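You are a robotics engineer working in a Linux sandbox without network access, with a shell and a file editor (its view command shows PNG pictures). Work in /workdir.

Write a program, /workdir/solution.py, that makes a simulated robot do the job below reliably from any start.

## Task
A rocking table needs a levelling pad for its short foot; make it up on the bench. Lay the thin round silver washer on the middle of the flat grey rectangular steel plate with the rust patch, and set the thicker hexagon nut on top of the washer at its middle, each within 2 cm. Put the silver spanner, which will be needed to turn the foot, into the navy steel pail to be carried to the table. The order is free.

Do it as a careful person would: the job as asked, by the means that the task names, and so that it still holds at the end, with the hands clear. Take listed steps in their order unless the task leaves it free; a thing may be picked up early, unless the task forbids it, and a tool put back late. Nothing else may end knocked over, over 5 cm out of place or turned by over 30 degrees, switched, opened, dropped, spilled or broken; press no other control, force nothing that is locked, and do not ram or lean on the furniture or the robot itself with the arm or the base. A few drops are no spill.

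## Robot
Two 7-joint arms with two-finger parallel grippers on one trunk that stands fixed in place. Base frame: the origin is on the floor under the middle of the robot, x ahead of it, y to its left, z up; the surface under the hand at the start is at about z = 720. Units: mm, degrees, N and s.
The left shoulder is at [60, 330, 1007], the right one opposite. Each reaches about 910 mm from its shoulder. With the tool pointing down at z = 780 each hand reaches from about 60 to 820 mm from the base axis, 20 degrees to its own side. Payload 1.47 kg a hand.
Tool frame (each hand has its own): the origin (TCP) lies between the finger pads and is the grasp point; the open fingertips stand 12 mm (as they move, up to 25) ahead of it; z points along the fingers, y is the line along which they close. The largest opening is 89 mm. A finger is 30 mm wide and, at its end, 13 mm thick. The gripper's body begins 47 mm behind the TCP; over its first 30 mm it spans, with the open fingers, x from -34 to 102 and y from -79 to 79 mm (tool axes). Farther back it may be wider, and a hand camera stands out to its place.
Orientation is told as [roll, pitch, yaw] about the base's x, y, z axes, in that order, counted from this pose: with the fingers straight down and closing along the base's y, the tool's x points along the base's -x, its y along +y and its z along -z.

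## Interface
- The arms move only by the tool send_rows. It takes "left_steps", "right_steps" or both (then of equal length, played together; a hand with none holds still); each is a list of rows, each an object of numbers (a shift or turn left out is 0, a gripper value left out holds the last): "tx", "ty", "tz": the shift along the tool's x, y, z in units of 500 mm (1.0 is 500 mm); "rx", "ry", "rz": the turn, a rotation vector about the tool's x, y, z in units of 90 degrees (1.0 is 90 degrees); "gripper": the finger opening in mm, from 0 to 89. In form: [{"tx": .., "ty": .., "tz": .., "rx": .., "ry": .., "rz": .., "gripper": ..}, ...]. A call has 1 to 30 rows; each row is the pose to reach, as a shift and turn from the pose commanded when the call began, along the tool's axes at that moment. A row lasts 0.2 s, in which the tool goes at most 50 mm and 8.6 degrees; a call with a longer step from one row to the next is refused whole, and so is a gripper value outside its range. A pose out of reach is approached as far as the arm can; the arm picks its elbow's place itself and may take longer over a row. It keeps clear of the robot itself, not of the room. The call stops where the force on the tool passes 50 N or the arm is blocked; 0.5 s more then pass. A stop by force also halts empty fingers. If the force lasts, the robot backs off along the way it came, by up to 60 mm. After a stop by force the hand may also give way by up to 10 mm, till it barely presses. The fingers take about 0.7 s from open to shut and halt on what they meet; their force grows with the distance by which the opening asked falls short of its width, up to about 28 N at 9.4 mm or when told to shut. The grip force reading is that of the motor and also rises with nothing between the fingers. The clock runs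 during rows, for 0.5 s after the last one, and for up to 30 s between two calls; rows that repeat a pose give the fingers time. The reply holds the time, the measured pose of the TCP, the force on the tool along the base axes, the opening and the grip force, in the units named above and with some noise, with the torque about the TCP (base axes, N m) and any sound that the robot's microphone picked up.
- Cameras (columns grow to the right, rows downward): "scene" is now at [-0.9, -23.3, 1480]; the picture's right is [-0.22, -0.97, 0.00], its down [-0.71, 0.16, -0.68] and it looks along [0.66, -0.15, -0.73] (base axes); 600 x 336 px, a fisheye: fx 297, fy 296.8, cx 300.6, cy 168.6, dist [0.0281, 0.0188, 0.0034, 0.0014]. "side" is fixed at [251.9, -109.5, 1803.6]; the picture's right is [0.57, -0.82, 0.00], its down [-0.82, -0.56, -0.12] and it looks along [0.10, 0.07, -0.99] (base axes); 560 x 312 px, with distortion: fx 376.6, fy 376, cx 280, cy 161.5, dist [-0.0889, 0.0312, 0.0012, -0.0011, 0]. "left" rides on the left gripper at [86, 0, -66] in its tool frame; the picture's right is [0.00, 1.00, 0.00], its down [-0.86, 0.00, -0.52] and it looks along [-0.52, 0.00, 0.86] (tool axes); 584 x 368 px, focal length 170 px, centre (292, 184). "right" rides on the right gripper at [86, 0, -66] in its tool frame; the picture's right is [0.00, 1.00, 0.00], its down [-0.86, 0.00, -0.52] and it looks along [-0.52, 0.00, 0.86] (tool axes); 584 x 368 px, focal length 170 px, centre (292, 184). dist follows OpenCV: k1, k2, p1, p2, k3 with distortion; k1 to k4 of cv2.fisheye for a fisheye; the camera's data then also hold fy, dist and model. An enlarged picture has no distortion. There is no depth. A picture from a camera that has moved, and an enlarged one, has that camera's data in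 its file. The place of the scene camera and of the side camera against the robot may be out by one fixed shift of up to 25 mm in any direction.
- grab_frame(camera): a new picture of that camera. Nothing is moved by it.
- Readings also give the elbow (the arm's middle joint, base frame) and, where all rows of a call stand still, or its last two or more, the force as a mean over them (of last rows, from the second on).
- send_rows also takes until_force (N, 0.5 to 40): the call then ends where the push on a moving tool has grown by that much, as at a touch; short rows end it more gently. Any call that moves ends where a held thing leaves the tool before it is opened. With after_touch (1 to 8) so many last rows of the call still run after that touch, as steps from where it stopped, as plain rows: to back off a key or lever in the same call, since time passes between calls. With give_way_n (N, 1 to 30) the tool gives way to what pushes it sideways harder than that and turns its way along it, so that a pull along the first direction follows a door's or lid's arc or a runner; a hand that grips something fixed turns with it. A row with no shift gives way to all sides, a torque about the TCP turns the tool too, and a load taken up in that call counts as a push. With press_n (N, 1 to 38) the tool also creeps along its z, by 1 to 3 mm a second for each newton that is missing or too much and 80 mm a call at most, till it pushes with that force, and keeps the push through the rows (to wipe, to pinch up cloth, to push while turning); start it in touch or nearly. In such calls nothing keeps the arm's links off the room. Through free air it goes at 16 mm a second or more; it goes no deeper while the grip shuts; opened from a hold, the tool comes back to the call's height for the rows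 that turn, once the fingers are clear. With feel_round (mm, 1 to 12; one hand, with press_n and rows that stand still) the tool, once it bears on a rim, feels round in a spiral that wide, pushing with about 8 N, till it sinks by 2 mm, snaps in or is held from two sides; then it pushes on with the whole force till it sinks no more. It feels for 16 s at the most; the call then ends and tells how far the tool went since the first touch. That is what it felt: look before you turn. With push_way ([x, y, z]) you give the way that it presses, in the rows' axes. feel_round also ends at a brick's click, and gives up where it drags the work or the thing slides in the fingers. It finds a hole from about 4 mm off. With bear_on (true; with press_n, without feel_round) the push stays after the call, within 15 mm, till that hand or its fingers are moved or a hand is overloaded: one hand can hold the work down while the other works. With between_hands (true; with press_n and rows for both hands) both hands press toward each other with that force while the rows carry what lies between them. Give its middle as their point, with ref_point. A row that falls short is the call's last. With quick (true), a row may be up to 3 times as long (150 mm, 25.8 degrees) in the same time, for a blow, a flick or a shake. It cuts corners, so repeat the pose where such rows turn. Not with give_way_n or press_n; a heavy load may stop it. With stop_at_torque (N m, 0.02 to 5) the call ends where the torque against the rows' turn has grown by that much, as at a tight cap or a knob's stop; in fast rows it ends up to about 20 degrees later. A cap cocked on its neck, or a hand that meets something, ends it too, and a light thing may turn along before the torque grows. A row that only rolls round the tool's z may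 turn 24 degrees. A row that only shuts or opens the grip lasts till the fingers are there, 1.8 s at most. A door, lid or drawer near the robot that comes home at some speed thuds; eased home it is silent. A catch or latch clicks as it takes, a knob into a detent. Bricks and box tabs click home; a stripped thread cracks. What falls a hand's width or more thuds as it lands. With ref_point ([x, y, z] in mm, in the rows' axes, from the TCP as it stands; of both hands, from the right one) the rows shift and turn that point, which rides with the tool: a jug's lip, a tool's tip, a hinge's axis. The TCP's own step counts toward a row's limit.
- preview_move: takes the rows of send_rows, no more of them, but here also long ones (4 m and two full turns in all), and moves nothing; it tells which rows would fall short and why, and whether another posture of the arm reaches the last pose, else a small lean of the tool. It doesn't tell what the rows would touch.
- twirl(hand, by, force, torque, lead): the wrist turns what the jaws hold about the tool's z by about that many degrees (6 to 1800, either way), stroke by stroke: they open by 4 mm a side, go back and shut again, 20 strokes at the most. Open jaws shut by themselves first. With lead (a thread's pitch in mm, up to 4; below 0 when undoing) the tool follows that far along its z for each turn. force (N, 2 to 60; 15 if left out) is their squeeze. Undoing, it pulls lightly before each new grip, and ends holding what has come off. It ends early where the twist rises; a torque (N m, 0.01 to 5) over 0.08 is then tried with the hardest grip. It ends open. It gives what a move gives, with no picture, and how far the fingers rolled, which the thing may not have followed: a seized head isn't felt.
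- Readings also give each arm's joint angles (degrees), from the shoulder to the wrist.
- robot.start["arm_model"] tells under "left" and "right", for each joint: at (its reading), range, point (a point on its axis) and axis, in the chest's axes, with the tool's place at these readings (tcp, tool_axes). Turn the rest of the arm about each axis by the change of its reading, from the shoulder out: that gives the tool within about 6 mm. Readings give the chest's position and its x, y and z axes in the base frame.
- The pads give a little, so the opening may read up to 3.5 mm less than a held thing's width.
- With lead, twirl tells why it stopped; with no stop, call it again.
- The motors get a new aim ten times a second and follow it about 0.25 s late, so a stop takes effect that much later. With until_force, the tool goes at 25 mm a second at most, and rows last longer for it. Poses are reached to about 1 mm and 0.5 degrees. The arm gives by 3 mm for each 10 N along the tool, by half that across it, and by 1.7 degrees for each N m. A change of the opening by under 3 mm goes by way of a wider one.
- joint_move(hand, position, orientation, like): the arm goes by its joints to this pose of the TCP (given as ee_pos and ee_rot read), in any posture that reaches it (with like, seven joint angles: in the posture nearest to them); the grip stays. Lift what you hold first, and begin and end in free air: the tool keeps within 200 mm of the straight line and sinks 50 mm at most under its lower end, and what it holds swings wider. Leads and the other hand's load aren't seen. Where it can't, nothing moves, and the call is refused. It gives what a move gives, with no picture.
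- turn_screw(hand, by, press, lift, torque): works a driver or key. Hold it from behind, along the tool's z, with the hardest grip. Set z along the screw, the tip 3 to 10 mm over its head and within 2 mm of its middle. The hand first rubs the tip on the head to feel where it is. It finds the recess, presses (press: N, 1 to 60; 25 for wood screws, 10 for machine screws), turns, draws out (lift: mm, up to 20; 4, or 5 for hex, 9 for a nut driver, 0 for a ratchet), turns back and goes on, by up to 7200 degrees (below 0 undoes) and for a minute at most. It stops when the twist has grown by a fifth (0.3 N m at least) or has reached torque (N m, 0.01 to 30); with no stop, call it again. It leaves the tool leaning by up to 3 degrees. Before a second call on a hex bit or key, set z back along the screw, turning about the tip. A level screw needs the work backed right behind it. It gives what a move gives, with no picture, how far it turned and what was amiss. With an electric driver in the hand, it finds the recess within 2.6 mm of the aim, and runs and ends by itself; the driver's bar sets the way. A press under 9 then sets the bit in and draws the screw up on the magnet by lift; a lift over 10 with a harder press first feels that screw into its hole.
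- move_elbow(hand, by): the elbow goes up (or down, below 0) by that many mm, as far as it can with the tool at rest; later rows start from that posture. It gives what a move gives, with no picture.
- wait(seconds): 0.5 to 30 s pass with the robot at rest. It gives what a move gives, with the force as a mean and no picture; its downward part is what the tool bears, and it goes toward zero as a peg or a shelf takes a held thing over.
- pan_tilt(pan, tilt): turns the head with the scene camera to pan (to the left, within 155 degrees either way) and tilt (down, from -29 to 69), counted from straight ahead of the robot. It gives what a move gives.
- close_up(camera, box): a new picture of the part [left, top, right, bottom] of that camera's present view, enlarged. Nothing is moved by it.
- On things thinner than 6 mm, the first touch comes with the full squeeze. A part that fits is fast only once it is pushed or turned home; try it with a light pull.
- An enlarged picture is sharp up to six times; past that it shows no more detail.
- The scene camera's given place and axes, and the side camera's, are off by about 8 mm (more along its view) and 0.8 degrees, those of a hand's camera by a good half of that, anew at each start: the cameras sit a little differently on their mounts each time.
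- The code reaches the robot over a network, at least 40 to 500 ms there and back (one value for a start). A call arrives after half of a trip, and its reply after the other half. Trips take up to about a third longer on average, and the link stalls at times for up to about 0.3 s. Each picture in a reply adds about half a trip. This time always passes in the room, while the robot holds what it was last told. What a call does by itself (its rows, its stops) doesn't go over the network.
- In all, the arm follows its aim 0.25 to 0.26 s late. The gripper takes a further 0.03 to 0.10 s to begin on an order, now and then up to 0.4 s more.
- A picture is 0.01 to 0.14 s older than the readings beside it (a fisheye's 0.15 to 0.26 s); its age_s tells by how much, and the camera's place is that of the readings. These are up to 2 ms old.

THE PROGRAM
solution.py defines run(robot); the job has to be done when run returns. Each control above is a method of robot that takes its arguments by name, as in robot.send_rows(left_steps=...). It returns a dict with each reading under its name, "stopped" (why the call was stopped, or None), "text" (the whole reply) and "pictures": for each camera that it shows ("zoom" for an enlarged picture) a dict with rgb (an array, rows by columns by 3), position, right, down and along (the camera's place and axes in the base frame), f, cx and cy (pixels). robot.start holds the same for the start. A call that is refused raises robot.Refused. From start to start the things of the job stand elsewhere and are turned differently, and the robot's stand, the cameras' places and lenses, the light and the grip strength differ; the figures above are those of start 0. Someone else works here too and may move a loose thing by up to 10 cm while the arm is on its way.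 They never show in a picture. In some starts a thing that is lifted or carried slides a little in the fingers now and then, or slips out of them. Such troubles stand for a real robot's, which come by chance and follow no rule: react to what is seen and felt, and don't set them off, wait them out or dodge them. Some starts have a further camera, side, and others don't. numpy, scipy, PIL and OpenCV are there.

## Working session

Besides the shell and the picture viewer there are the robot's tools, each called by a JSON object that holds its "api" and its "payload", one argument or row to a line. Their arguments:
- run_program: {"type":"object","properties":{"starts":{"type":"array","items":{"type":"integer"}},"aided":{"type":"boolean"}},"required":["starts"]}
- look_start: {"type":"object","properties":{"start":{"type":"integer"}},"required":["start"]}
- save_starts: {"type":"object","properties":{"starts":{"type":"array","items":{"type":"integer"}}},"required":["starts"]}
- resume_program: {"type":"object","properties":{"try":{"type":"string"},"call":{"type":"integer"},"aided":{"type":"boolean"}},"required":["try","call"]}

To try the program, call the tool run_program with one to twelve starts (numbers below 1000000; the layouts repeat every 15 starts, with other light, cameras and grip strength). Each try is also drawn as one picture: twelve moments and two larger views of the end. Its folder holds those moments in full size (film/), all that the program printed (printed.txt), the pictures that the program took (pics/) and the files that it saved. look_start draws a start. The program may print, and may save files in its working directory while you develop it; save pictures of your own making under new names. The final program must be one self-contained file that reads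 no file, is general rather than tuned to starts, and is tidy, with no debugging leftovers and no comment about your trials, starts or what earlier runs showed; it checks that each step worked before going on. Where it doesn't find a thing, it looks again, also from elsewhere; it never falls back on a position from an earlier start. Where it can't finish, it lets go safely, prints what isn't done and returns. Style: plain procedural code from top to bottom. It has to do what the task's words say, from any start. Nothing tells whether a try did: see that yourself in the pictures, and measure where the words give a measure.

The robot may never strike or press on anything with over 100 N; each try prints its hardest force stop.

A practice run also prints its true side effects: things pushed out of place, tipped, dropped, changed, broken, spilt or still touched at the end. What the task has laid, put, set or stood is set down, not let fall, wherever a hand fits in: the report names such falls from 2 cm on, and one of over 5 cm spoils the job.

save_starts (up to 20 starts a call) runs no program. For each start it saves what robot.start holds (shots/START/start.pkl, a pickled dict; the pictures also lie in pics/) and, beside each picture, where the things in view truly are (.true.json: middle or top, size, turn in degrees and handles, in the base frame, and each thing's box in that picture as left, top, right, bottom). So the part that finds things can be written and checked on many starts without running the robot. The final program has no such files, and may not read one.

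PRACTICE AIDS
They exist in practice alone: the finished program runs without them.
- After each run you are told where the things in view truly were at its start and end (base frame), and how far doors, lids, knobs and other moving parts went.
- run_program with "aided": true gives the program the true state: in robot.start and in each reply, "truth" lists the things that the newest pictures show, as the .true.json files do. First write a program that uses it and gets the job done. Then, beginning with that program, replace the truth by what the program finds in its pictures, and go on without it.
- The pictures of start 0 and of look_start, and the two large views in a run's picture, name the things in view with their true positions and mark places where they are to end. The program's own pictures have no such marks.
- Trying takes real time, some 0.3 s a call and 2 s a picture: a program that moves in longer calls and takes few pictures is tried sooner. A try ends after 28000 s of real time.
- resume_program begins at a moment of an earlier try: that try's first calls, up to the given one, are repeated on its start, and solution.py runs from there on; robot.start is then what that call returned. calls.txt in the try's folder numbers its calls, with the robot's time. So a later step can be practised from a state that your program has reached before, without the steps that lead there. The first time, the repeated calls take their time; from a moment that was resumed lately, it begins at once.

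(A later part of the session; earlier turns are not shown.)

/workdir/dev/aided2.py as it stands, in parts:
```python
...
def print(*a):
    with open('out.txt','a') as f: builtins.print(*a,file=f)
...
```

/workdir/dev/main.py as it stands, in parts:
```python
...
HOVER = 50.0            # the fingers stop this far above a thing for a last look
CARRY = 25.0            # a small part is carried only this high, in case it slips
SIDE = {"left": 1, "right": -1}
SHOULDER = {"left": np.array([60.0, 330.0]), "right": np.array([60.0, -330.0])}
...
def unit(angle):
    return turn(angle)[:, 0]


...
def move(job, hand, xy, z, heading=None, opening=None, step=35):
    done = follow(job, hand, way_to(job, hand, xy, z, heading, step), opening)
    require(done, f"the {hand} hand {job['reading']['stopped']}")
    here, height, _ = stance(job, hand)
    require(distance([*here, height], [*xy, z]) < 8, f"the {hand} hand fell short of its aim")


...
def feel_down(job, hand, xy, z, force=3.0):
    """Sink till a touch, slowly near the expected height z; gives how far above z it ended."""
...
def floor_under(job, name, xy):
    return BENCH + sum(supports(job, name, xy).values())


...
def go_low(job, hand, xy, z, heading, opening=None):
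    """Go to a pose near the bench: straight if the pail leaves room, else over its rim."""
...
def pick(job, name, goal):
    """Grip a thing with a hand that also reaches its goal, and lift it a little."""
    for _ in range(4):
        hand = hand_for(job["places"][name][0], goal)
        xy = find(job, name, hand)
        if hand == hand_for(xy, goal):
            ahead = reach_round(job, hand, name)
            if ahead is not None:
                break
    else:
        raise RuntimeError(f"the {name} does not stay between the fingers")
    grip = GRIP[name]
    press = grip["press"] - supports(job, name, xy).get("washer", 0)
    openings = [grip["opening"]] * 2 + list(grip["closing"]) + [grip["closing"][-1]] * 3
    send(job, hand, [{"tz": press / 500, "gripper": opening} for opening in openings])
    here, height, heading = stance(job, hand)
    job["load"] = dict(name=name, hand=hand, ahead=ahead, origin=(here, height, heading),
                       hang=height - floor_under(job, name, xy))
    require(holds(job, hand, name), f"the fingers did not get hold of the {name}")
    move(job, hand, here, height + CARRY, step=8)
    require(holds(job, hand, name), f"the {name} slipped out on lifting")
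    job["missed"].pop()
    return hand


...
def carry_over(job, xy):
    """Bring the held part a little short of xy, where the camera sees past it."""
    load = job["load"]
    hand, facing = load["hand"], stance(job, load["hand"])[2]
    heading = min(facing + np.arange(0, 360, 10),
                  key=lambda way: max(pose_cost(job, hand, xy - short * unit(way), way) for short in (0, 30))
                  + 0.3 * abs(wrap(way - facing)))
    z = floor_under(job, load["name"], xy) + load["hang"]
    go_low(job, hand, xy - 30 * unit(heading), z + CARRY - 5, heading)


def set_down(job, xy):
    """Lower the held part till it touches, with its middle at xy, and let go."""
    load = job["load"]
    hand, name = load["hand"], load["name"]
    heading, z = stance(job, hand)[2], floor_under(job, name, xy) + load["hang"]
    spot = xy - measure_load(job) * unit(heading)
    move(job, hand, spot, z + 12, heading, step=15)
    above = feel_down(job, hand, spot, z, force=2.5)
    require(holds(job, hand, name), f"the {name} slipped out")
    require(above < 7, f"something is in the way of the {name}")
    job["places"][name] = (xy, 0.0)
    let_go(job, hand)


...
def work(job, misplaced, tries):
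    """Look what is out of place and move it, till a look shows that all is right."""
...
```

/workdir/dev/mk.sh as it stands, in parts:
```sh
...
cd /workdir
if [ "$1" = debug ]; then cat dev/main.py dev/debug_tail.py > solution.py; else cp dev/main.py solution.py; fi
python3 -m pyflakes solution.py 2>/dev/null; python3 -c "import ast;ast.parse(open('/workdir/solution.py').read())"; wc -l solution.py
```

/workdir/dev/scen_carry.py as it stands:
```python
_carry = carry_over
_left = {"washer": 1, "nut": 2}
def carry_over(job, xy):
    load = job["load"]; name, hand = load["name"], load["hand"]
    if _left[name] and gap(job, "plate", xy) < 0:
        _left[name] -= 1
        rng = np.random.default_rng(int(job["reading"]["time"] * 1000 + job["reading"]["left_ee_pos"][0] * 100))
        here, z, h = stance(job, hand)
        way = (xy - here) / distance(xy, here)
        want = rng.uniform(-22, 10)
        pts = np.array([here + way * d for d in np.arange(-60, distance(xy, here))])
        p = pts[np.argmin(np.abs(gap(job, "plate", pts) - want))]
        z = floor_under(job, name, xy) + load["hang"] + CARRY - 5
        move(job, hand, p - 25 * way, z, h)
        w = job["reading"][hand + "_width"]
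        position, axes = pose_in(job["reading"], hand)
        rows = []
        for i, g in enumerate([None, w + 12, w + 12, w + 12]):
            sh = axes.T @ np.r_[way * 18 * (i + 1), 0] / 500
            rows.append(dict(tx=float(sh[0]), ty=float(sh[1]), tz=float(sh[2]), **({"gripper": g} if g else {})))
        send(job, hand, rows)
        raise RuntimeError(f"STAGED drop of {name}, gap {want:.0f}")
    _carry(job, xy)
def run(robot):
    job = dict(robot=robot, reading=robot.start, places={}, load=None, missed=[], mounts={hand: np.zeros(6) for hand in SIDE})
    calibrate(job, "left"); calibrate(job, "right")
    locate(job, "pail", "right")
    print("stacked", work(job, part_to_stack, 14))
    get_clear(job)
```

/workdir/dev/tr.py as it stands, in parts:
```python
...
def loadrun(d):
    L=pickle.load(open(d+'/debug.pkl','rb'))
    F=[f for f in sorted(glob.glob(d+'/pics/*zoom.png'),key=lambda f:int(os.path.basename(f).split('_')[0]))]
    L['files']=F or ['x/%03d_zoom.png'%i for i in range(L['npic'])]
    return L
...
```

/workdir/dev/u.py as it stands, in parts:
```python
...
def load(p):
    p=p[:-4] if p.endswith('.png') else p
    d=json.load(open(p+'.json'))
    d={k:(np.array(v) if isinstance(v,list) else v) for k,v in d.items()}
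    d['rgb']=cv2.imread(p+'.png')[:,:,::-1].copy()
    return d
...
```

```bash
cd /workdir; python3 - <<'E'
s=open('dev/main.py').read()
def rep(a,b):
    global s
    assert s.count(a)==1,(s.count(a),a)
    s=s.replace(a,b)
rep("CARRY = 25.0            # a small part is carried only this high, in case it slips\n",
    "CARRY = 735.0           # a small part's underside on its way: over the pad, with no far fall\n")
rep('''    move(job, hand, here, height + CARRY, step=8)\n''','''    move(job, hand, here, CARRY + job["load"]["hang"], step=8)\n''')
rep('''    z = floor_under(job, load["name"], xy) + load["hang"]
    go_low(job, hand, xy - 30 * unit(heading), z + CARRY - 5, heading)
''','''    go_low(job, hand, xy - 30 * unit(heading), CARRY + load["hang"], heading)
''')
rep('''    move(job, hand, spot, z + 12, heading, step=15)
    above = feel_down(job, hand, spot, z, force=2.5)''','''    move(job, hand, spot, CARRY + load["hang"], heading, step=15)
    above = feel_down(job, hand, spot, z, force=2.5)''')
open('dev/main.py','w').write(s)
s=open('dev/scen_carry.py').read()
rep('z = floor_under(job, name, xy) + load["hang"] + CARRY - 5','z = load["hang"] + CARRY')
rep('want = rng.uniform(-22, 10)','want = rng.uniform(-5, 6)')
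rep('"nut": 2','"nut": 4')
rep('work(job, part_to_stack, 14)','work(job, part_to_stack, 20)')
open('dev/scen_carry.py','w').write(s)
E
grep -n "def feel_down" -A10 dev/main.py
cat dev/main.py dev/scen_carry.py dev/debug_tail.py > solution.py
```

```text
381:def feel_down(job, hand, xy, z, force=3.0):
382-    """Sink till a touch, slowly near the expected height z; gives how far above z it ended."""
383-    free = True
384-    if stance(job, hand)[1] > z + 13:
385-        free = follow(job, hand, way_to(job, hand, xy, z + 10, None, 8), until_force=force + 1)
386-    if free:
387-        follow(job, hand, way_to(job, hand, xy, z - 7, None, 1.8), until_force=force)
388-    return stance(job, hand)[1] - z
389-
390-
391-def tip_ahead(opening):
```

{"api": "run_program", "payload": {
  "starts": [0,1,2,5,7,9,11,13,14],
  "aided": true
}}

```text
start 0: the program ran to its end; ended at 504 s after 330 calls; force stops 0; side effects: clamp nut tipped; picture: runs/018_start0/film.png
truly, at the start (base frame, mm): washer middle [351.0, 204.0, 721.0], turned 10.0 degrees; steel hanger plate middle [388.0, 15.0, 722.0], turned -35.0 degrees; nut middle [278.0, 15.0, 724.0], turned 176.0 degrees; spanner middle [302.0, -127.0, 724.0], turned 8.0 degrees; navy steel pail middle [620.0, -181.0, 795.0], turned -7.0 degrees
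truly, at the end (base frame, mm): washer middle [386.0, 11.0, 726.0], turned 22.0 degrees; steel hanger plate middle [388.0, 15.0, 722.0], turned -35.0 degrees; nut middle [316.0, 8.0, 728.0], turned 119.0 degrees; spanner middle [302.0, -127.0, 724.0], turned 8.0 degrees; navy steel pail middle [620.0, -181.0, 795.0], turned -7.0 degrees
At 102 s: STAGED drop of washer, gap 6.
At 163 s: STAGED drop of nut, gap 1.
At 499 s: the nut is nowhere to be seen.
stacked False

start 1: the program ran to its end; ended at 564 s after 388 calls; force stops 0; side effects: clamp nut tipped; picture: runs/018_start1/film.png
truly, at the start (base frame, mm): washer middle [399.0, 180.0, 721.0], turned -7.0 degrees; steel hanger plate middle [475.0, 127.0, 722.0], turned -118.0 degrees; nut middle [339.0, -17.0, 724.0], turned 22.0 degrees; spanner middle [385.0, -204.0, 724.0], turned -79.0 degrees; navy steel pail middle [659.0, -185.0, 795.0], turned -72.0 degrees
truly, at the end (base frame, mm): washer middle [475.0, 128.0, 726.0], turned -4.0 degrees; steel hanger plate middle [475.0, 127.0, 722.0], turned -118.0 degrees; nut middle [424.0, 77.0, 728.0], turned 17.0 degrees; spanner middle [385.0, -204.0, 724.0], turned -79.0 degrees; navy steel pail middle [659.0, -185.0, 795.0], turned -72.0 degrees
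At 145 s: STAGED drop of washer, gap 4.
At 203 s: STAGED drop of nut, gap -3.
At 559 s: the nut is nowhere to be seen.
stacked False

start 2: the program ran to its end; ended at 712 s after 408 calls; force stops 0; side effects: hanger plate was pushed out of place; picture: runs/018_start2/film.png
truly, at the start (base frame, mm): washer middle [401.0, 227.0, 721.0], turned 73.0 degrees; steel hanger plate middle [479.0, 123.0, 722.0], turned 176.0 degrees; nut middle [368.0, 63.0, 724.0], turned 15.0 degrees; spanner middle [328.0, -261.0, 724.0], turned -11.0 degrees; navy steel pail middle [433.0, -81.0, 795.0], turned -165.0 degrees; chrome heat shield middle [625.0, 235.0, 728.0], turned -76.0 degrees
truly, at the end (base frame, mm): washer middle [471.0, 67.0, 726.0], turned 55.0 degrees; steel hanger plate middle [471.0, 68.0, 722.0], turned 176.0 degrees; nut middle [388.0, 59.0, 724.0], turned 29.0 degrees; spanner middle [328.0, -261.0, 724.0], turned -11.0 degrees; navy steel pail middle [434.0, -84.0, 795.0], turned -166.0 degrees; chrome heat shield middle [625.0, 235.0, 728.0], turned -76.0 degrees
At 108 s: STAGED drop of washer, gap -1.
At 181 s: STAGED drop of nut, gap -3.
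At 218 s: the fingers did not get hold of the nut.
At 249 s: the fingers did not get hold of the nut.
At 280 s: the fingers did not get hold of the nut.
At 309 s: the fingers did not get hold of the nut.
At 340 s: the fingers did not get hold of the nut.
At 370 s: the fingers did not get hold of the nut.
At 401 s: the fingers did not get hold of the nut.
At 425 s: the fingers met something beside the nut.
At 446 s: the fingers met something beside the nut.
At 474 s: the fingers did not get hold of the nut.
At 506 s: the fingers did not get hold of the nut.
At 537 s: the fingers did not get hold of the nut.
At 569 s: the fingers did not get hold of the nut.
At 599 s: the fingers did not get hold of the nut.
At 629 s: the fingers did not get hold of the nut.
At 661 s: the fingers did not get hold of the nut.
At 694 s: the fingers did not get hold of the nut.
stacked False

start 5: the program ran to its end; ended at 357 s after 298 calls; force stops 0; side effects: clamp washer doesn't lie flat; picture: runs/018_start5/film.png
truly, at the start (base frame, mm): washer middle [412.0, 233.0, 721.0], turned 16.0 degrees; steel hanger plate middle [466.0, 84.0, 722.0], turned -19.0 degrees; nut middle [306.0, 116.0, 724.0], turned -172.0 degrees; spanner middle [355.0, -145.0, 724.0], turned -56.0 degrees; navy steel pail middle [602.0, -156.0, 795.0], turned -20.0 degrees
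truly, at the end (base frame, mm): washer middle [446.0, 129.0, 726.0], turned 17.0 degrees; steel hanger plate middle [466.0, 84.0, 722.0], turned -19.0 degrees; nut middle [306.0, 116.0, 724.0], turned -172.0 degrees; spanner middle [355.0, -145.0, 724.0], turned -56.0 degrees; navy steel pail middle [602.0, -156.0, 795.0], turned -20.0 degrees
At 107 s: STAGED drop of washer, gap 1.
At 352 s: the washer is nowhere to be seen.
stacked False

start 7: the program ran to its end; ended at 410 s after 248 calls; force stops 0; side effects: none; picture: runs/018_start7/film.png
truly, at the start (base frame, mm): washer middle [334.0, 109.0, 721.0], turned 126.0 degrees; steel hanger plate middle [389.0, -17.0, 722.0], turned -97.0 degrees; nut middle [233.0, 56.0, 724.0], turned 122.0 degrees; spanner middle [298.0, -208.0, 724.0], turned 57.0 degrees; navy steel pail middle [616.0, -76.0, 795.0], turned 87.0 degrees; exhaust paint lid middle [625.0, 105.0, 722.0], turned -90.0 degrees; chrome heat shield middle [625.0, 235.0, 728.0], turned -76.0 degrees
truly, at the end (base frame, mm): washer middle [392.0, -18.0, 726.0], turned 122.0 degrees; steel hanger plate middle [389.0, -17.0, 722.0], turned -97.0 degrees; nut middle [393.0, -17.0, 732.0], turned 87.0 degrees; spanner middle [298.0, -208.0, 724.0], turned 57.0 degrees; navy steel pail middle [616.0, -76.0, 795.0], turned 87.0 degrees; chrome heat shield middle [625.0, 235.0, 728.0], turned -76.0 degrees
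At 140 s: STAGED drop of washer, gap 3.
At 220 s: STAGED drop of nut, gap -4.
At 252 s: STAGED drop of nut, gap 3.
At 290 s: STAGED drop of nut, gap -4.
At 329 s: STAGED drop of nut, gap 2.
The washer is 3 mm off the plate's middle, the nut 2 mm off the washer's.
stacked True

start 9: the program ran to its end; ended at 346 s after 333 calls; force stops 0; side effects: clamp washer doesn't lie flat; picture: runs/018_start9/film.png
truly, at the start (base frame, mm): washer middle [376.0, 130.0, 721.0], turned -64.0 degrees; steel hanger plate middle [530.0, 105.0, 722.0], turned -115.0 degrees; nut middle [345.0, 59.0, 724.0], turned 111.0 degrees; spanner middle [418.0, -26.0, 724.0], turned 169.0 degrees; navy steel pail middle [694.0, -97.0, 795.0], turned -91.0 degrees; chrome heat shield middle [675.0, 235.0, 728.0], turned -76.0 degrees
truly, at the end (base frame, mm): washer middle [477.0, 82.0, 725.0], turned -73.0 degrees; steel hanger plate middle [530.0, 105.0, 722.0], turned -115.0 degrees; nut middle [345.0, 59.0, 724.0], turned 111.0 degrees; spanner middle [418.0, -26.0, 724.0], turned 169.0 degrees; navy steel pail middle [694.0, -97.0, 795.0], turned -91.0 degrees
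At 141 s: STAGED drop of washer, gap -2.
At 341 s: the washer is nowhere to be seen.
stacked False

start 11: the program ran to its end; ended at 363 s after 207 calls; force stops 0; side effects: none; picture: runs/018_start11/film.png
truly, at the start (base frame, mm): washer middle [264.0, 133.0, 721.0], turned 104.0 degrees; steel hanger plate middle [418.0, 63.0, 722.0], turned -36.0 degrees; nut middle [225.0, 6.0, 724.0], turned 102.0 degrees; spanner middle [276.0, -291.0, 724.0], turned 93.0 degrees; navy steel pail middle [473.0, -181.0, 795.0], turned 83.0 degrees
truly, at the end (base frame, mm): washer middle [420.0, 61.0, 726.0], turned 102.0 degrees; steel hanger plate middle [418.0, 63.0, 722.0], turned -36.0 degrees; nut middle [422.0, 61.0, 732.0], turned 98.0 degrees; spanner middle [276.0, -291.0, 724.0], turned 93.0 degrees; navy steel pail middle [473.0, -181.0, 795.0], turned 83.0 degrees; chrome heat shield middle [625.0, 235.0, 728.0], turned -76.0 degrees
At 119 s: STAGED drop of washer, gap 4.
At 192 s: STAGED drop of nut, gap 6.
At 232 s: STAGED drop of nut, gap -2.
At 272 s: STAGED drop of nut, gap 2.
At 311 s: STAGED drop of nut, gap -2.
The washer is 3 mm off the plate's middle, the nut 2 mm off the washer's.
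stacked True

start 13: the program ran to its end; ended at 444 s after 287 calls; force stops 0; side effects: none; picture: runs/018_start13/film.png
truly, at the start (base frame, mm): washer middle [326.0, 254.0, 721.0], turned -126.0 degrees; steel hanger plate middle [415.0, 203.0, 722.0], turned 101.0 degrees; nut middle [263.0, 72.0, 724.0], turned 10.0 degrees; spanner middle [325.0, -40.0, 724.0], turned 108.0 degrees; navy steel pail middle [623.0, -205.0, 795.0], turned -7.0 degrees
truly, at the end (base frame, mm): washer middle [420.0, 204.0, 726.0], turned -107.0 degrees; steel hanger plate middle [416.0, 203.0, 722.0], turned 102.0 degrees; nut middle [419.0, 202.0, 732.0], turned 16.0 degrees; spanner middle [325.0, -40.0, 724.0], turned 108.0 degrees; navy steel pail middle [623.0, -205.0, 795.0], turned -7.0 degrees; chrome heat shield middle [625.0, 235.0, 728.0], turned -76.0 degrees
At 147 s: STAGED drop of washer, gap 2.
At 175 s: the fingers did not get hold of the washer.
At 200 s: the fingers did not get hold of the washer.
At 235 s: the washer slipped out.
At 265 s: STAGED drop of nut, gap 6.
At 300 s: STAGED drop of nut, gap -4.
At 334 s: STAGED drop of nut, gap -1.
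At 365 s: the fingers did not get hold of the nut.
At 395 s: STAGED drop of nut, gap -0.
The washer is 3 mm off the plate's middle, the nut 1 mm off the washer's.
stacked True

start 14: the program ran to its end; ended at 357 s after 244 calls; force stops 0; side effects: none; picture: runs/018_start14/film.png
truly, at the start (base frame, mm): washer middle [324.0, 125.0, 721.0], turned -83.0 degrees; steel hanger plate middle [468.0, 63.0, 722.0], turned 85.0 degrees; nut middle [271.0, 47.0, 724.0], turned -64.0 degrees; spanner middle [291.0, -168.0, 724.0], turned 137.0 degrees; navy steel pail middle [521.0, -148.0, 795.0], turned -43.0 degrees
truly, at the end (base frame, mm): washer middle [546.0, 19.0, 726.0], turned -87.0 degrees; steel hanger plate middle [545.0, 21.0, 722.0], turned 82.0 degrees; nut middle [545.0, 16.0, 732.0], turned 14.0 degrees; spanner middle [291.0, -168.0, 724.0], turned 137.0 degrees; navy steel pail middle [557.0, -175.0, 795.0], turned -63.0 degrees; chrome heat shield middle [625.0, 235.0, 728.0], turned -76.0 degrees
At 98 s: STAGED drop of washer, gap 3.
At 167 s: STAGED drop of nut, gap -4.
At 201 s: STAGED drop of nut, gap -4.
At 236 s: STAGED drop of nut, gap 5.
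At 268 s: STAGED drop of nut, gap 6.
The washer is 2 mm off the plate's middle, the nut 2 mm off the washer's.
stacked True
```

```bash
cd /workdir; python3 dev/tr.py runs/018_start14 80 215 | cut -c1-190
```

```text
46 82.4 l [ 289  152 1013] [  0   0 142] w 35.7 f 0.1 F [0 0 0] move<fly<seen_from_above 
47 82.4 pic 058 look<track<seen_from_above  [washer 0.96 @[324.2 124.5] 0 true [324. 125. 721.] -83]
48 83.9 l [288 153 936] [  0   0 142] w 35.7 f 0.1 F [-1 -1  0] move<fly<seen_from_above 
49 83.9 pic 061 look<track<seen_from_above  [washer 0.97 @[324.1 124.6] 0 true [324. 125. 721.] -83]
50 86.1 l [325 123 795] [  0   0 140] w 35.7 f 0.1 F [0 0 1] move<go_low<reach_round 
51 86.1 pic 063 look<track<reach_round  [washer 0.98 @[323.9 124.8] 0 true [324. 125. 721.] -83]
52 88.7 l [324 126 756] [  0   0 140] w 35.7 f 0.0 F [1 0 0] feel_down<reach_round<pick 
53 90.9 l [324 126 745] [  0   0 140] w 35.7 f 0.1 F [ 0 -1  1] feel_down<reach_round<pick stopped in row 8 (left hand): the force on the tool changed by as much
54 90.9 pic 067 look<between_fingers<reach_round  [held washer 0.98 @[324.1 125.1] -40 true [324. 125. 721.] -83]
55 94.1 l [325 125 745] [  0   0 140] w 23.2 f 10.6 F [1 2 5] stack<put_in_place<work 
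56 95.1 l [324 125 759] [  0   0 140] w 23.2 f 11.0 F [0 0 0] move<pick<stack 
57 96.4 l [409  89 760] [  0   0 140] w 23.2 f 11.9 F [0 0 0] move<carry_over<stack 
58 97.8 l [474  60 760] [  0   0 140] w 34.9 f 0.1 F [0 0 0] stack<put_in_place<work 
59 99.3 l [473  61 760] [  0   0 140] w 45.7 f 0.0 F [0 0 0] put_back<back_off<get_clear 
60 100.7 l [474  60 785] [  0   0 140] w 46.0 f 0.1 F [0 0 0] move<let_go<put_back 
61 103.0 l [474  60 935] [  0   0 140] w 45.6 f 0.0 F [0 0 1] move<rise<park 
62 105.8 l [ 320  379 1017] [   0    0 -169] w 45.6 f 0.0 F [0 1 0] move<park<back_off 
63 108.7 l [430  87 933] [  0   0 147] w 35.5 f 0.1 F [0 1 1] move<fly<seen_from_above 
64 108.7 pic 080 look<track<seen_from_above  [plate 0.24 @[477.6  43.5] 82 true [545.  21. 722.] 82]
65 108.7 pic 081 find<part_to_stack<work 
66 108.7 pic 082 look<likely_places<find  [plate 0.77 @[545.1  20.4] 82 true [545.  21. 722.] 82]
67 108.7 pic 083 look<likely_places<find  [plate 0.29 @[550.9  67.5] 84 true [545.  21. 722.] 82]
68 108.7 pic 085 look<likely_places<find  [plate 0.31 @[573.3  41.2] 171 true [545.  21. 722.] 82]
69 114.6 l [506  46 934] [  0   0 148] w 35.5 f 0.0 F [0 0 0] move<fly<seen_from_above 
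70 114.6 pic 087 look<track<seen_from_above  [plate 0.95 @[545.5  20.8] 82 true [545.  21. 722.] 82]
71 114.6 pic 088 look<part_to_stack<work  [nut hole 0.04 @[557.9  21.3] 0 true [271.  47. 724.] -64]
72 114.6 pic 089 look<part_to_stack<work  [washer 0.03 @[548.   29.3] 0 true [426.  80. 721.] -87]
73 117.3 l [438  84 936] [  0   0 147] w 35.5 f 0.1 F [0 1 0] move<fly<seen_from_above 
74 117.3 pic 091 look<track<seen_from_above  [washer 0.02 @[479.2  52.1] 0 true [426.  80. 721.] -87]
75 117.3 pic 092 find<pick<stack 
76 117.3 pic 093 look<likely_places<find  [washer 0.97 @[426.1  80.2] 0 true [426.  80. 721.] -87]
77 119.3 l [390 104 937] [  0   0 146] w 35.5 f 0.1 F [ 0 -1 -1] move<fly<seen_from_above 
78 119.3 pic 096 look<track<seen_from_above  [washer 0.96 @[426.2  80.1] 0 true [426.  80. 721.] -87]
79 121.5 l [425  82 793] [  0   0 150] w 35.5 f 0.1 F [1 0 0] move<go_low<reach_round 
80 121.5 pic 098 look<track<reach_round  [washer 0.98 @[425.8  80.6] 0 true [426.  80. 721.] -87]
81 124.0 l [427  81 756] [  0   0 150] w 35.5 f 0.1 F [-1  0  0] feel_down<reach_round<pick 
82 126.2 l [426  80 744] [  0   0 150] w 35.5 f 0.0 F [0 1 0] feel_down<reach_round<pick stopped in row 8 (left hand): the force on the tool changed by as much
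83 126.2 pic 102 look<between_fingers<reach_round  [held washer 0.98 @[426.1  80.3] -30 true [426.  80. 721.] -87]
84 134.1 l [426  80 746] [  0   0 150] w 24.1 f 12.3 F [-1  0  6] stack<put_in_place<work 
85 135.2 l [425  81 758] [  0   0 150] w 24.1 f 12.3 F [0 0 0] move<pick<stack 
86 136.8 l [522  36 761] [  0   0 150] w 24.1 f 12.5 F [-1 -1  0] move<go_low<carry_over 
87 136.8 pic 107 look<track<check_base  [plate 0.80 @[545.2  20.9] 82 true [545.  21. 722.] 82]
88 136.8 pic 108 look<between_fingers<measure_load  [held washer 0.85 @[521.4  36.1] -30 true [522.  36. 737.] -87]
89 138.9 l [545  20 760] [  0   0 150] w 24.1 f 12.3 F [0 1 0] move<set_down<stack 
90 141.2 l [544  20 750] [  0   0 150] w 24.1 f 12.9 F [0 0 0] feel_down<set_down<stack stopped in row 8 (left hand): the force on the tool changed by as much
91 142.6 l [544  20 750] [  0   0 150] w 35.3 f 0.1 F [1 0 1] set_down<stack<put_in_place 
92 144.2 l [544  20 776] [  0   0 150] w 35.3 f 0.0 F [0 0 0] move<let_go<set_down 
93 146.5 l [543  21 934] [  0   0 150] w 35.3 f 0.0 F [0 0 0] move<rise<fly 
94 147.7 l [506  46 936] [  0   0 147] w 35.3 f 0.1 F [0 0 0] move<fly<seen_from_above 
95 147.7 pic 116 look<track<seen_from_above  [plate 0.96 @[545.2  20.3] 82 true [545.  21. 722.] 82]
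96 147.7 pic 117 look<part_to_stack<work  [nut hole 0.36 @[546.7  17.1] 0 true [271.  47. 724.] -64]
97 147.7 pic 118 look<part_to_stack<work  [washer 0.94 @[544.5  19.2] 0 true [544.  20. 726.] -87]
98 151.6 l [246  82 935] [  0   0 127] w 35.3 f 0.0 F [0 0 0] move<fly<seen_from_above 
99 151.6 pic 121 look<track<seen_from_above  [nut 0.86 @[271.   46.7] -4 true [271.  47. 724.] -64]
100 153.8 l [270  46 795] [  0   0 117] w 29.2 f 0.1 F [1 0 0] move<go_low<reach_round 
101 153.8 pic 123 look<track<reach_round  [nut 0.73 @[270.9  47.2] -4 true [271.  47. 724.] -64]
102 156.4 l [272  46 755] [  0   0 116] w 29.2 f 0.1 F [0 0 0] feel_down<reach_round<pick 
103 158.7 l [272  46 745] [  0   0 116] w 29.2 f 0.1 F [0 1 1] feel_down<reach_round<pick stopped in row 9 (left hand): the force on the tool changed by as much
104 158.7 pic 126 look<between_fingers<reach_round  [held nut 0.66 @[271.   47.5] -65 true [271.  47. 724.] -64]
105 162.2 l [273  48 747] [  0   0 116] w 16.0 f 28.1 F [-1  0  0] stack<put_in_place<work 
106 163.2 l [272  47 762] [  0   0 117] w 16.0 f 27.8 F [0 1 0] move<pick<stack 
107 165.3 l [491  25 763] [  0   0 117] w 16.0 f 27.8 F [0 0 0] move<carry_over<stack 
108 166.9 l [562  17 764] [  0   0 116] w 27.6 f 0.0 F [0 1 1] stack<put_in_place<work 
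109 168.3 l [562  16 764] [  0   0 116] w 38.5 f 0.0 F [0 1 0] put_back<back_off<get_clear 
110 169.8 l [562  17 788] [  0   0 116] w 38.5 f 0.1 F [ 1 -1  0] move<let_go<put_back 
111 172.0 l [561  16 936] [  0   0 116] w 38.5 f 0.2 F [-1  0 -1] move<rise<park 
112 175.3 l [ 317  379 1015] [   0    0 -169] w 38.5 f 0.1 F [0 0 0] move<park<back_off 
113 178.6 l [508  44 935] [  0   0 147] w 35.4 f 0.1 F [0 0 0] move<fly<seen_from_above 
114 178.6 pic 138 look<track<seen_from_above  [plate 0.90 @[545.3  21. ] 82 true [545.  21. 722.] 82]
115 178.6 pic 139 look<part_to_stack<work  [nut hole 0.37 @[547.2  17.6] 0 true [511.  23. 729.] -64]
116 178.6 pic 140 look<part_to_stack<work  [washer 0.94 @[544.6  19.7] 0 true [544.  20. 726.] -87]
117 180.8 l [524  41 936] [  0   0 148] w 35.4 f 0.1 F [0 0 0] move<fly<seen_from_above 
118 180.8 pic 142 look<track<seen_from_above  [nut 0.26 @[546.9  17.3] 6 true [511.  23. 729.] -64]
119 180.8 pic 143 find<pick<stack 
120 180.8 pic 145 look<likely_places<find  [nut 0.72 @[509.6  23.4] -4 true [511.  23. 729.] -64]
121 180.8 pic 146 look<likely_places<find  [nut 0.27 @[543.9  20.3] 21 true [511.  23. 729.] -64]
122 180.8 pic 147 look<likely_places<find  [nut 0.26 @[543.7  20.1] 29 true [511.  23. 729.] -64]
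123 184.4 l [472  49 936] [  0   0 146] w 35.4 f 0.1 F [0 0 0] move<fly<seen_from_above 
124 184.4 pic 149 look<track<seen_from_above  [nut 0.69 @[511.  23.] -2 true [511.  23. 729.] -64]
125 189.6 l [509  31 800] [  0   0 -62] w 28.4 f 0.1 F [ 0 -1  1] move<go_low<reach_round 
126 189.6 pic 151 look<track<reach_round  [nut 0.64 @[510.9  22.4] 46 true [511.  23. 729.] -64]
127 192.2 l [507  31 760] [  0   0 -62] w 28.4 f 0.1 F [0 0 0] feel_down<reach_round<pick 
128 194.4 l [507  30 750] [  0   0 -62] w 28.4 f 0.0 F [0 0 0] feel_down<reach_round<pick stopped in row 8 (left hand): the force on the tool changed by as much
129 194.4 pic 155 look<between_fingers<reach_round  [held nut 0.67 @[511.3  22.8] 115 true [511.  23. 729.] -64]
130 198.0 l [508  30 752] [  0   0 -62] w 16.3 f 27.9 F [0 0 0] stack<put_in_place<work 
131 199.0 l [506  30 762] [  0   0 -62] w 16.3 f 28.2 F [0 1 0] move<pick<stack 
132 199.9 l [491  33 762] [  0   0 -62] w 16.3 f 28.4 F [0 0 0] move<carry_over<stack 
133 201.3 l [562  16 762] [  0   0 -62] w 28.1 f 0.0 F [ 1 -1  0] stack<put_in_place<work 
134 202.8 l [561  16 761] [  0   0 -62] w 38.4 f 0.0 F [-1  0  0] put_back<back_off<get_clear 
135 204.2 l [561  14 787] [  0   0 -62] w 38.4 f 0.1 F [0 0 0] move<let_go<put_back 
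136 206.5 l [562  15 935] [  0   0 -62] w 38.4 f 0.0 F [ 0  0 -1] move<rise<park 
137 210.2 l [ 319  380 1015] [   0    0 -169] w 38.4 f 0.2 F [ 0  0 -1] move<park<back_off 
138 213.2 l [508  45 934] [  0   0 148] w 35.5 f 0.1 F [ 1 -1  0] move<fly<seen_from_above 
139 213.2 pic 166 look<track<seen_from_above  [plate 0.90 @[545.   20.1] 82 true [545.  21. 722.] 82]
140 213.2 pic 167 look<part_to_stack<work  [nut hole 0.36 @[544.   18.8] 0 true [513.  23. 729.] -64]
141 213.2 pic 169 look<part_to_stack<work  [washer 0.94 @[545.   18.9] 0 true [545.  19. 726.] -87]
```

View /workdir/runs/018_start14/film.png

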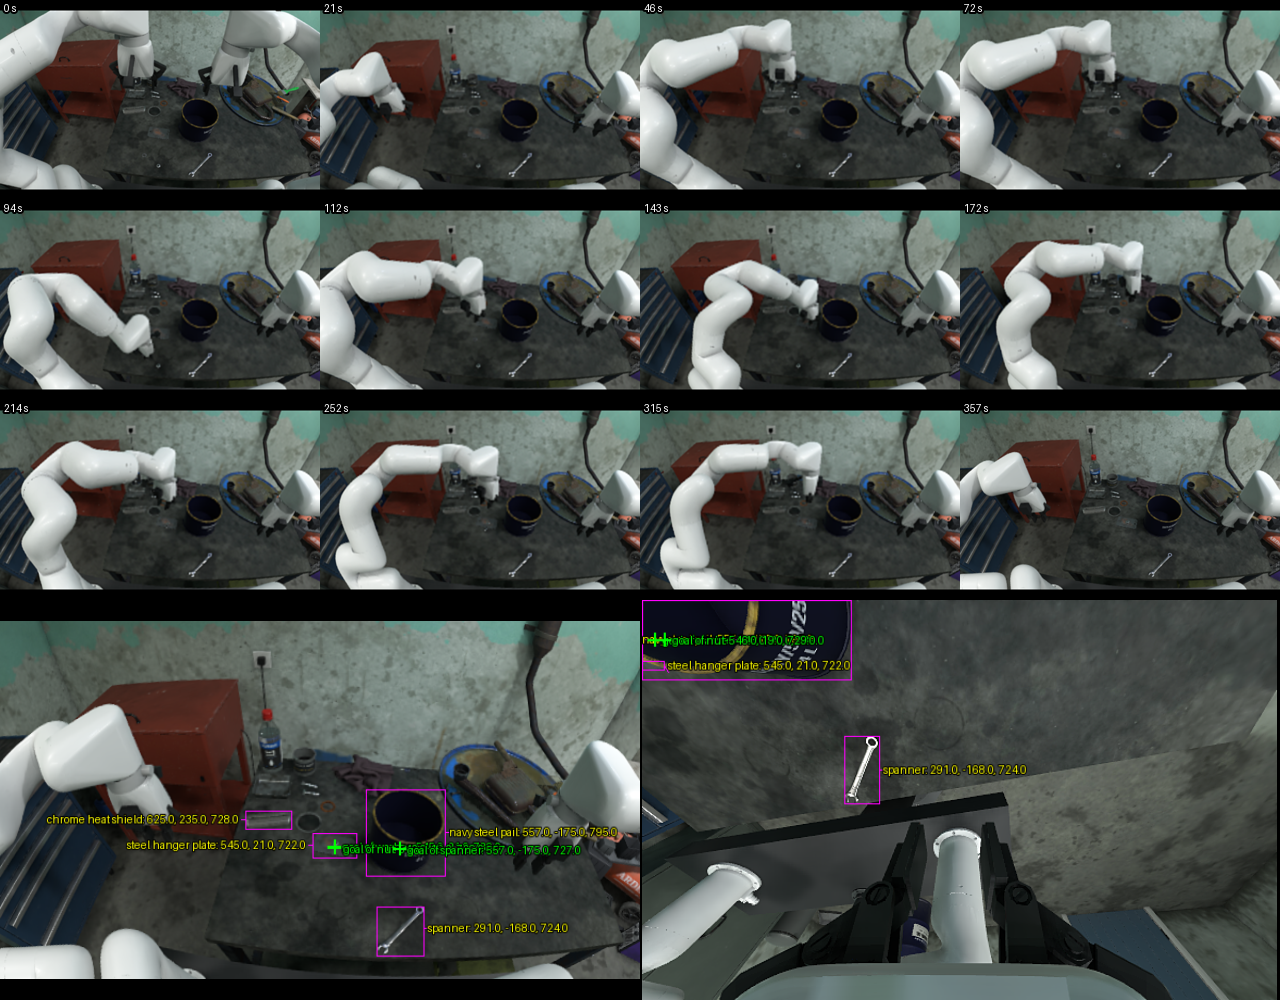

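```bash
cd /workdir; cat > dev/q7.py <<'E'
import sys,glob;sys.path.insert(0,'dev')
from tr import *
for d in sorted(sum([glob.glob(a) for a in sys.argv[1:]],[])):
    L=loadrun(d);last={};now=0
    for i,c in enumerate(L['calls']):
        now=c.get('time',now)
        for t in c.get('truth') or []:
            n=t['name']
            if n not in('steel hanger plate','navy steel pail'): continue
            p=np.array(t['centre'][:2])
            if n in last and np.linalg.norm(p-last[n][0])>2.5:
                print(d[5:],n[-5:],last[n][0],'->',p,'between calls',last[n][1],i+1,'t',now,c['stack'][:4])
            last[n]=(p,i+1)
E
python3 dev/q7.py 'runs/018_*' 'runs/017_*' 'runs/016_*' 'runs/015_*' 'runs/014_*' 'runs/013_*'; python3 dev/tr.py runs/018_start2 100 252 | cut -c1-170
```

```text
018_start14 plate [468.  63.] -> [545.  21.] between calls 57 58 t 97.8 ['send', 'carry_over', 'stack', 'put_in_place']
018_start14  pail [ 521. -148.] -> [ 551. -168.] between calls 106 107 t 165.3 ['send', 'follow', 'move', 'carry_over']
018_start14  pail [ 551. -168.] -> [ 557. -175.] between calls 107 108 t 166.9 ['send', 'carry_over', 'stack', 'put_in_place']
018_start2 plate [479. 123.] -> [470.  68.] between calls 57 58 t 108.1 ['send', 'carry_over', 'stack', 'put_in_place']
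53 100.4 l [402 226 745] [  0   0 160] w 35.5 f 0.0 F [-1 -1  1] feel_down<reach_round<pick stopped in row 8 (left hand): the force on the tool changed by as much
54 100.4 pic 067 look<between_fingers<reach_round  [held washer 0.97 @[401.6 226.3] -20 true [401. 227. 721.] 73]
55 103.9 l [403 227 745] [  0   0 160] w 24.0 f 13.8 F [-1  1  6] stack<put_in_place<work 
56 105.3 l [402 227 758] [  0   0 160] w 24.0 f 13.4 F [-1  0  0] move<pick<stack 
57 106.5 l [439 177 759] [  0   0 160] w 24.0 f 13.6 F [ 0 -1  1] move<carry_over<stack 
58 108.1 l [480 119 762] [  0   0 160] w 36.0 f 0.2 F [ 1  0 -1] stack<put_in_place<work 
59 109.7 l [480 119 762] [  0   0 160] w 47.4 f 0.1 F [-1  2  1] put_back<back_off<get_clear 
60 111.3 l [479 120 785] [  0   0 160] w 47.4 f 0.0 F [0 0 0] move<let_go<put_back 
61 113.8 l [482 120 934] [  0   0 160] w 47.4 f 0.2 F [1 0 0] move<rise<park 
62 116.7 l [ 321  379 1018] [   0    0 -169] w 47.4 f 0.1 F [ 0  0 -1] move<park<back_off 
63 119.2 l [437 145 934] [  0   0 154] w 36.0 f 0.1 F [0 0 0] move<fly<seen_from_above 
64 119.2 pic 080 look<track<seen_from_above  [plate 0.29 @[488.4 136.3] 175 true [470.  68. 722.] 175]
65 119.2 pic 081 find<part_to_stack<work 
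66 119.2 pic 082 look<likely_places<find  [plate 0.96 @[469.   67.9] 175 true [470.  68. 722.] 175]
67 119.2 pic 083 look<likely_places<find  [plate 0.45 @[484.9  66.7] 175 true [470.  68. 722.] 175]
68 119.2 pic 085 look<likely_places<find  [plate 0.44 @[454.1  69.2] 175 true [470.  68. 722.] 175]
69 126.3 l [431  94 935] [  0   0 147] w 36.0 f 0.1 F [0 1 0] move<fly<seen_from_above 
70 126.3 pic 087 look<track<seen_from_above  [plate 0.94 @[469.4  67.7] 175 true [470.  68. 722.] 175]
71 126.3 pic 088 look<part_to_stack<work  [nut hole 0.05 @[468.5  78.5] 0 true [368.  63. 724.] 15]
72 126.3 pic 089 look<part_to_stack<work  [washer 0.03 @[456.1  82.2] 0 true [442. 158. 721.] 74]
73 129.5 l [440 139 934] [  0   0 153] w 36.0 f 0.2 F [0 1 1] move<fly<seen_from_above 
74 129.5 pic 091 look<track<seen_from_above  [washer 0.05 @[473.7 114. ] 0 true [442. 158. 721.] 74]
75 129.5 pic 092 find<pick<stack 
76 129.5 pic 094 look<likely_places<find  [washer 0.94 @[442.1 157.9] 0 true [442. 158. 721.] 74]
77 129.5 pic 095 look<likely_places<find  [washer 0.36 @[368.7  62.7] 0 true [442. 158. 721.] 74]
78 129.5 pic 096 look<likely_places<find  [washer 0.35 @[368.7  62.7] 0 true [442. 158. 721.] 74]
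79 133.5 l [402 175 936] [  0   0 156] w 36.0 f 0.0 F [0 0 0] move<fly<seen_from_above 
80 133.5 pic 098 look<track<seen_from_above  [washer 0.96 @[442.1 158.2] 0 true [442. 158. 721.] 74]
81 136.1 l [442 157 793] [  0   0 160] w 36.0 f 0.0 F [ 0 -1  1] move<go_low<reach_round 
82 136.1 pic 100 look<track<reach_round  [washer 0.96 @[442.5 157.9] 0 true [442. 158. 721.] 74]
83 138.9 l [442 158 756] [  0   0 160] w 36.0 f 0.0 F [-1  0  1] feel_down<reach_round<pick 
84 141.4 l [442 158 745] [  0   0 160] w 36.0 f 0.0 F [ 0 -1  0] feel_down<reach_round<pick stopped in row 8 (left hand): the force on the tool changed by as much
85 141.4 pic 104 look<between_fingers<reach_round  [held washer 0.97 @[442.7 157.8] -20 true [442. 158. 721.] 74]
86 145.2 l [443 157 745] [  0   0 160] w 23.9 f 12.9 F [-1  1  5] stack<put_in_place<work 
87 146.4 l [441 158 759] [  0   0 160] w 23.9 f 12.5 F [0 0 0] move<pick<stack 
88 147.7 l [447  88 761] [  0   0 140] w 23.9 f 12.1 F [0 0 0] move<go_low<carry_over 
89 147.7 pic 109 look<track<check_base  [plate 0.71 @[469.1  67.8] 175 true [470.  68. 722.] 175]
90 147.7 pic 110 look<between_fingers<measure_load  [held washer 0.81 @[445.4  88.1] -40 true [446.  88. 737.] 54]
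91 150.6 l [470  66 761] [  0   0 140] w 23.9 f 12.8 F [1 0 0] move<set_down<stack 
92 153.0 l [471  67 750] [  0   0 140] w 23.9 f 12.8 F [-1  0  1] feel_down<set_down<stack stopped in row 8 (left hand): the force on the tool changed by as much
93 154.6 l [471  67 750] [  0   0 140] w 35.1 f 0.1 F [0 0 0] set_down<stack<put_in_place 
94 156.2 l [470  67 776] [  0   0 140] w 35.1 f 0.0 F [0 0 1] move<let_go<set_down 
95 158.7 l [470  66 936] [  0   0 140] w 35.1 f 0.0 F [0 1 0] move<rise<fly 
96 159.9 l [430  91 934] [  0   0 147] w 35.1 f 0.0 F [0 0 1] move<fly<seen_from_above 
97 159.9 pic 118 look<track<seen_from_above  [plate 0.94 @[469.2  67.9] 175 true [470.  68. 722.] 175]
98 159.9 pic 119 look<part_to_stack<work  [nut hole 0.38 @[471.6  68.2] 0 true [368.  63. 724.] 15]
99 159.9 pic 120 look<part_to_stack<work  [washer 0.94 @[469.9  67. ] 0 true [470.  67. 726.] 54]
100 163.2 l [336  91 934] [  0   0 139] w 35.1 f 0.0 F [ 0  0 -1] move<fly<seen_from_above 
101 163.2 pic 122 look<track<seen_from_above  [nut 0.85 @[367.8  62.7] 16 true [368.  63. 724.] 15]
102 167.9 l [370  72 796] [   0    0 -104] w 29.3 f 0.1 F [0 0 0] move<go_low<reach_round 
103 167.9 pic 125 look<track<reach_round  [nut 0.77 @[368.2  62.9] 16 true [368.  63. 724.] 15]
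104 170.9 l [369  72 756] [   0    0 -105] w 29.3 f 0.0 F [0 0 0] feel_down<reach_round<pick 
105 173.3 l [370  71 745] [   0    0 -105] w 29.3 f 0.0 F [ 0 -1  0] feel_down<reach_round<pick stopped in row 8 (left hand): the force on the tool changed by as much
106 173.3 pic 128 look<between_fingers<reach_round  [held nut 0.64 @[368.4  62.8] 75 true [368.  63. 724.] 15]
107 177.3 l [370  71 746] [   0    0 -104] w 16.1 f 23.5 F [0 0 0] stack<put_in_place<work 
108 178.7 l [370  71 761] [   0    0 -104] w 16.1 f 24.1 F [1 0 0] move<pick<stack 
109 179.7 l [386  70 760] [   0    0 -104] w 16.1 f 23.7 F [0 0 0] move<carry_over<stack 
110 181.3 l [458  67 761] [   0    0 -104] w 27.7 f 0.0 F [0 0 0] stack<put_in_place<work 
111 182.9 l [458  67 761] [   0    0 -104] w 38.1 f 0.0 F [0 0 0] put_back<back_off<get_clear 
112 184.5 l [459  67 785] [   0    0 -104] w 38.1 f 0.0 F [ 1  0 -1] move<let_go<put_back 
113 186.9 l [459  66 935] [   0    0 -104] w 38.1 f 0.1 F [0 0 0] move<rise<park 
114 190.1 l [ 323  382 1016] [   0    0 -169] w 38.1 f 0.2 F [-1  1  0] move<park<back_off 
115 193.7 l [428  91 935] [  0   0 147] w 35.5 f 0.0 F [ 0 -1  0] move<fly<seen_from_above 
116 193.7 pic 140 look<track<seen_from_above  [plate 0.92 @[469.3  68. ] 175 true [470.  68. 722.] 175]
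117 193.7 pic 141 look<part_to_stack<work  [nut hole 0.38 @[472.  68.] 0 true [403.  63. 727.] 23]
118 193.7 pic 142 look<part_to_stack<work  [washer 0.93 @[470.  67.] 0 true [470.  67. 726.] 54]
119 197.5 l [419  84 935] [  0   0 146] w 35.5 f 0.0 F [0 0 0] move<fly<seen_from_above 
120 197.5 pic 145 look<track<seen_from_above  [nut 0.29 @[468.7  64.1] 54 true [403.  63. 727.] 23]
121 197.5 pic 146 find<pick<stack 
122 197.5 pic 147 look<likely_places<find  [nut 0.55 @[400.7  63.1] 22 true [403.  63. 727.] 23]
123 197.5 pic 148 look<likely_places<find  [nut 0.29 @[471.6  67.7] -6 true [403.  63. 727.] 23]
124 197.5 pic 149 look<likely_places<find  [nut 0.29 @[471.6  67.7] -6 true [403.  63. 727.] 23]
125 202.8 l [367  92 935] [  0   1 142] w 35.5 f 0.0 F [0 0 0] move<fly<seen_from_above 
126 202.8 pic 151 look<track<seen_from_above  [nut 0.72 @[401.1  63.3] 22 true [403.  63. 727.] 23]
127 207.6 l [400  69 933] [  0   0 -98] w 28.7 f 0.1 F [0 0 0] move<fly<go_low 
128 209.7 l [404  74 795] [  0   0 -98] w 28.7 f 0.0 F [0 0 0] move<go_low<reach_round 
129 209.7 pic 155 look<track<reach_round  [nut 0.45 @[401.5  61.9] 19 true [403.  63. 727.] 23]
130 212.6 l [402  68 755] [  0   0 -98] w 28.7 f 0.1 F [-1  0  0] feel_down<reach_round<pick 
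131 214.5 l [401  68 750] [  0   0 -98] w 28.7 f 0.1 F [-1  0  1] feel_down<reach_round<pick stopped in row 6 (left hand): the force on the tool changed by as much
132 214.5 pic 158 look<between_fingers<reach_round  [held nut 0.38 @[401.9  61. ] 81 true [403.  63. 727.] 23]
133 217.8 l [401  68 753] [  0   0 -98] w 8.0 f 0.1 F [0 0 0] stack<put_in_place<work stopped in row 9 (left hand): the held thing left the tool; the comman
134 219.4 l [401  68 753] [  0   0 -98] w 18.5 f 0.0 F [0 0 0] put_back<back_off<get_clear 
135 221.0 l [400  68 777] [  0   0 -98] w 18.5 f 0.0 F [ 0 -1  0] move<let_go<put_back 
136 223.5 l [400  69 936] [  0   0 -98] w 18.5 f 0.2 F [0 0 1] move<rise<park 
137 226.4 l [ 322  378 1016] [   0    0 -169] w 18.5 f 0.0 F [ 0 -1 -1] move<park<back_off 
138 229.5 l [428  95 930] [  0   0 148] w 35.8 f 0.0 F [0 1 0] move<fly<seen_from_above 
139 229.5 pic 166 look<track<seen_from_above  [plate 0.94 @[469.   67.4] 175 true [470.  68. 722.] 175]
140 229.5 pic 167 look<part_to_stack<work  [nut hole 0.40 @[471.5  64.6] 0 true [394.  64. 724.] 23]
141 229.5 pic 168 look<part_to_stack<work  [washer 0.93 @[469.8  66.9] 0 true [470.  67. 726.] 54]
142 232.4 l [428  94 936] [  0   0 147] w 35.8 f 0.0 F [-1  0  0] move<rise<fly 
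143 233.7 l [366  87 938] [  0   0 142] w 35.8 f 0.0 F [-1 -1  0] move<fly<seen_from_above 
144 233.7 pic 172 look<track<seen_from_above  [nut 0.87 @[394.1  63.9] 24 true [394.  64. 724.] 23]
145 238.6 l [396  72 934] [  0   0 -97] w 28.5 f 0.1 F [1 0 0] move<fly<go_low 
146 240.6 l [394  72 796] [  0   0 -96] w 28.5 f 0.0 F [ 0 -1  0] move<go_low<reach_round 
147 240.6 pic 175 look<track<reach_round  [nut 0.73 @[394.3  63.8] 24 true [394.  64. 724.] 23]
148 243.6 l [397  71 755] [  0   0 -96] w 28.5 f 0.1 F [ 0 -1 -1] feel_down<reach_round<pick 
149 245.3 l [397  71 750] [  0   0 -96] w 28.5 f 0.1 F [ 1 -1  0] feel_down<reach_round<pick stopped in row 5 (left hand): the force on the tool changed by as much
150 245.3 pic 178 look<between_fingers<reach_round  [held nut 0.47 @[394.5  64. ] 84 true [394.  64. 724.] 23]
151 248.9 l [397  71 753] [  0   0 -96] w 6.3 f 0.2 F [1 0 3] stack<put_in_place<work 
152 250.9 l [395  71 752] [  0   0 -96] w 17.7 f 0.1 F [-1  1  3] put_back<back_off<get_clear 
```

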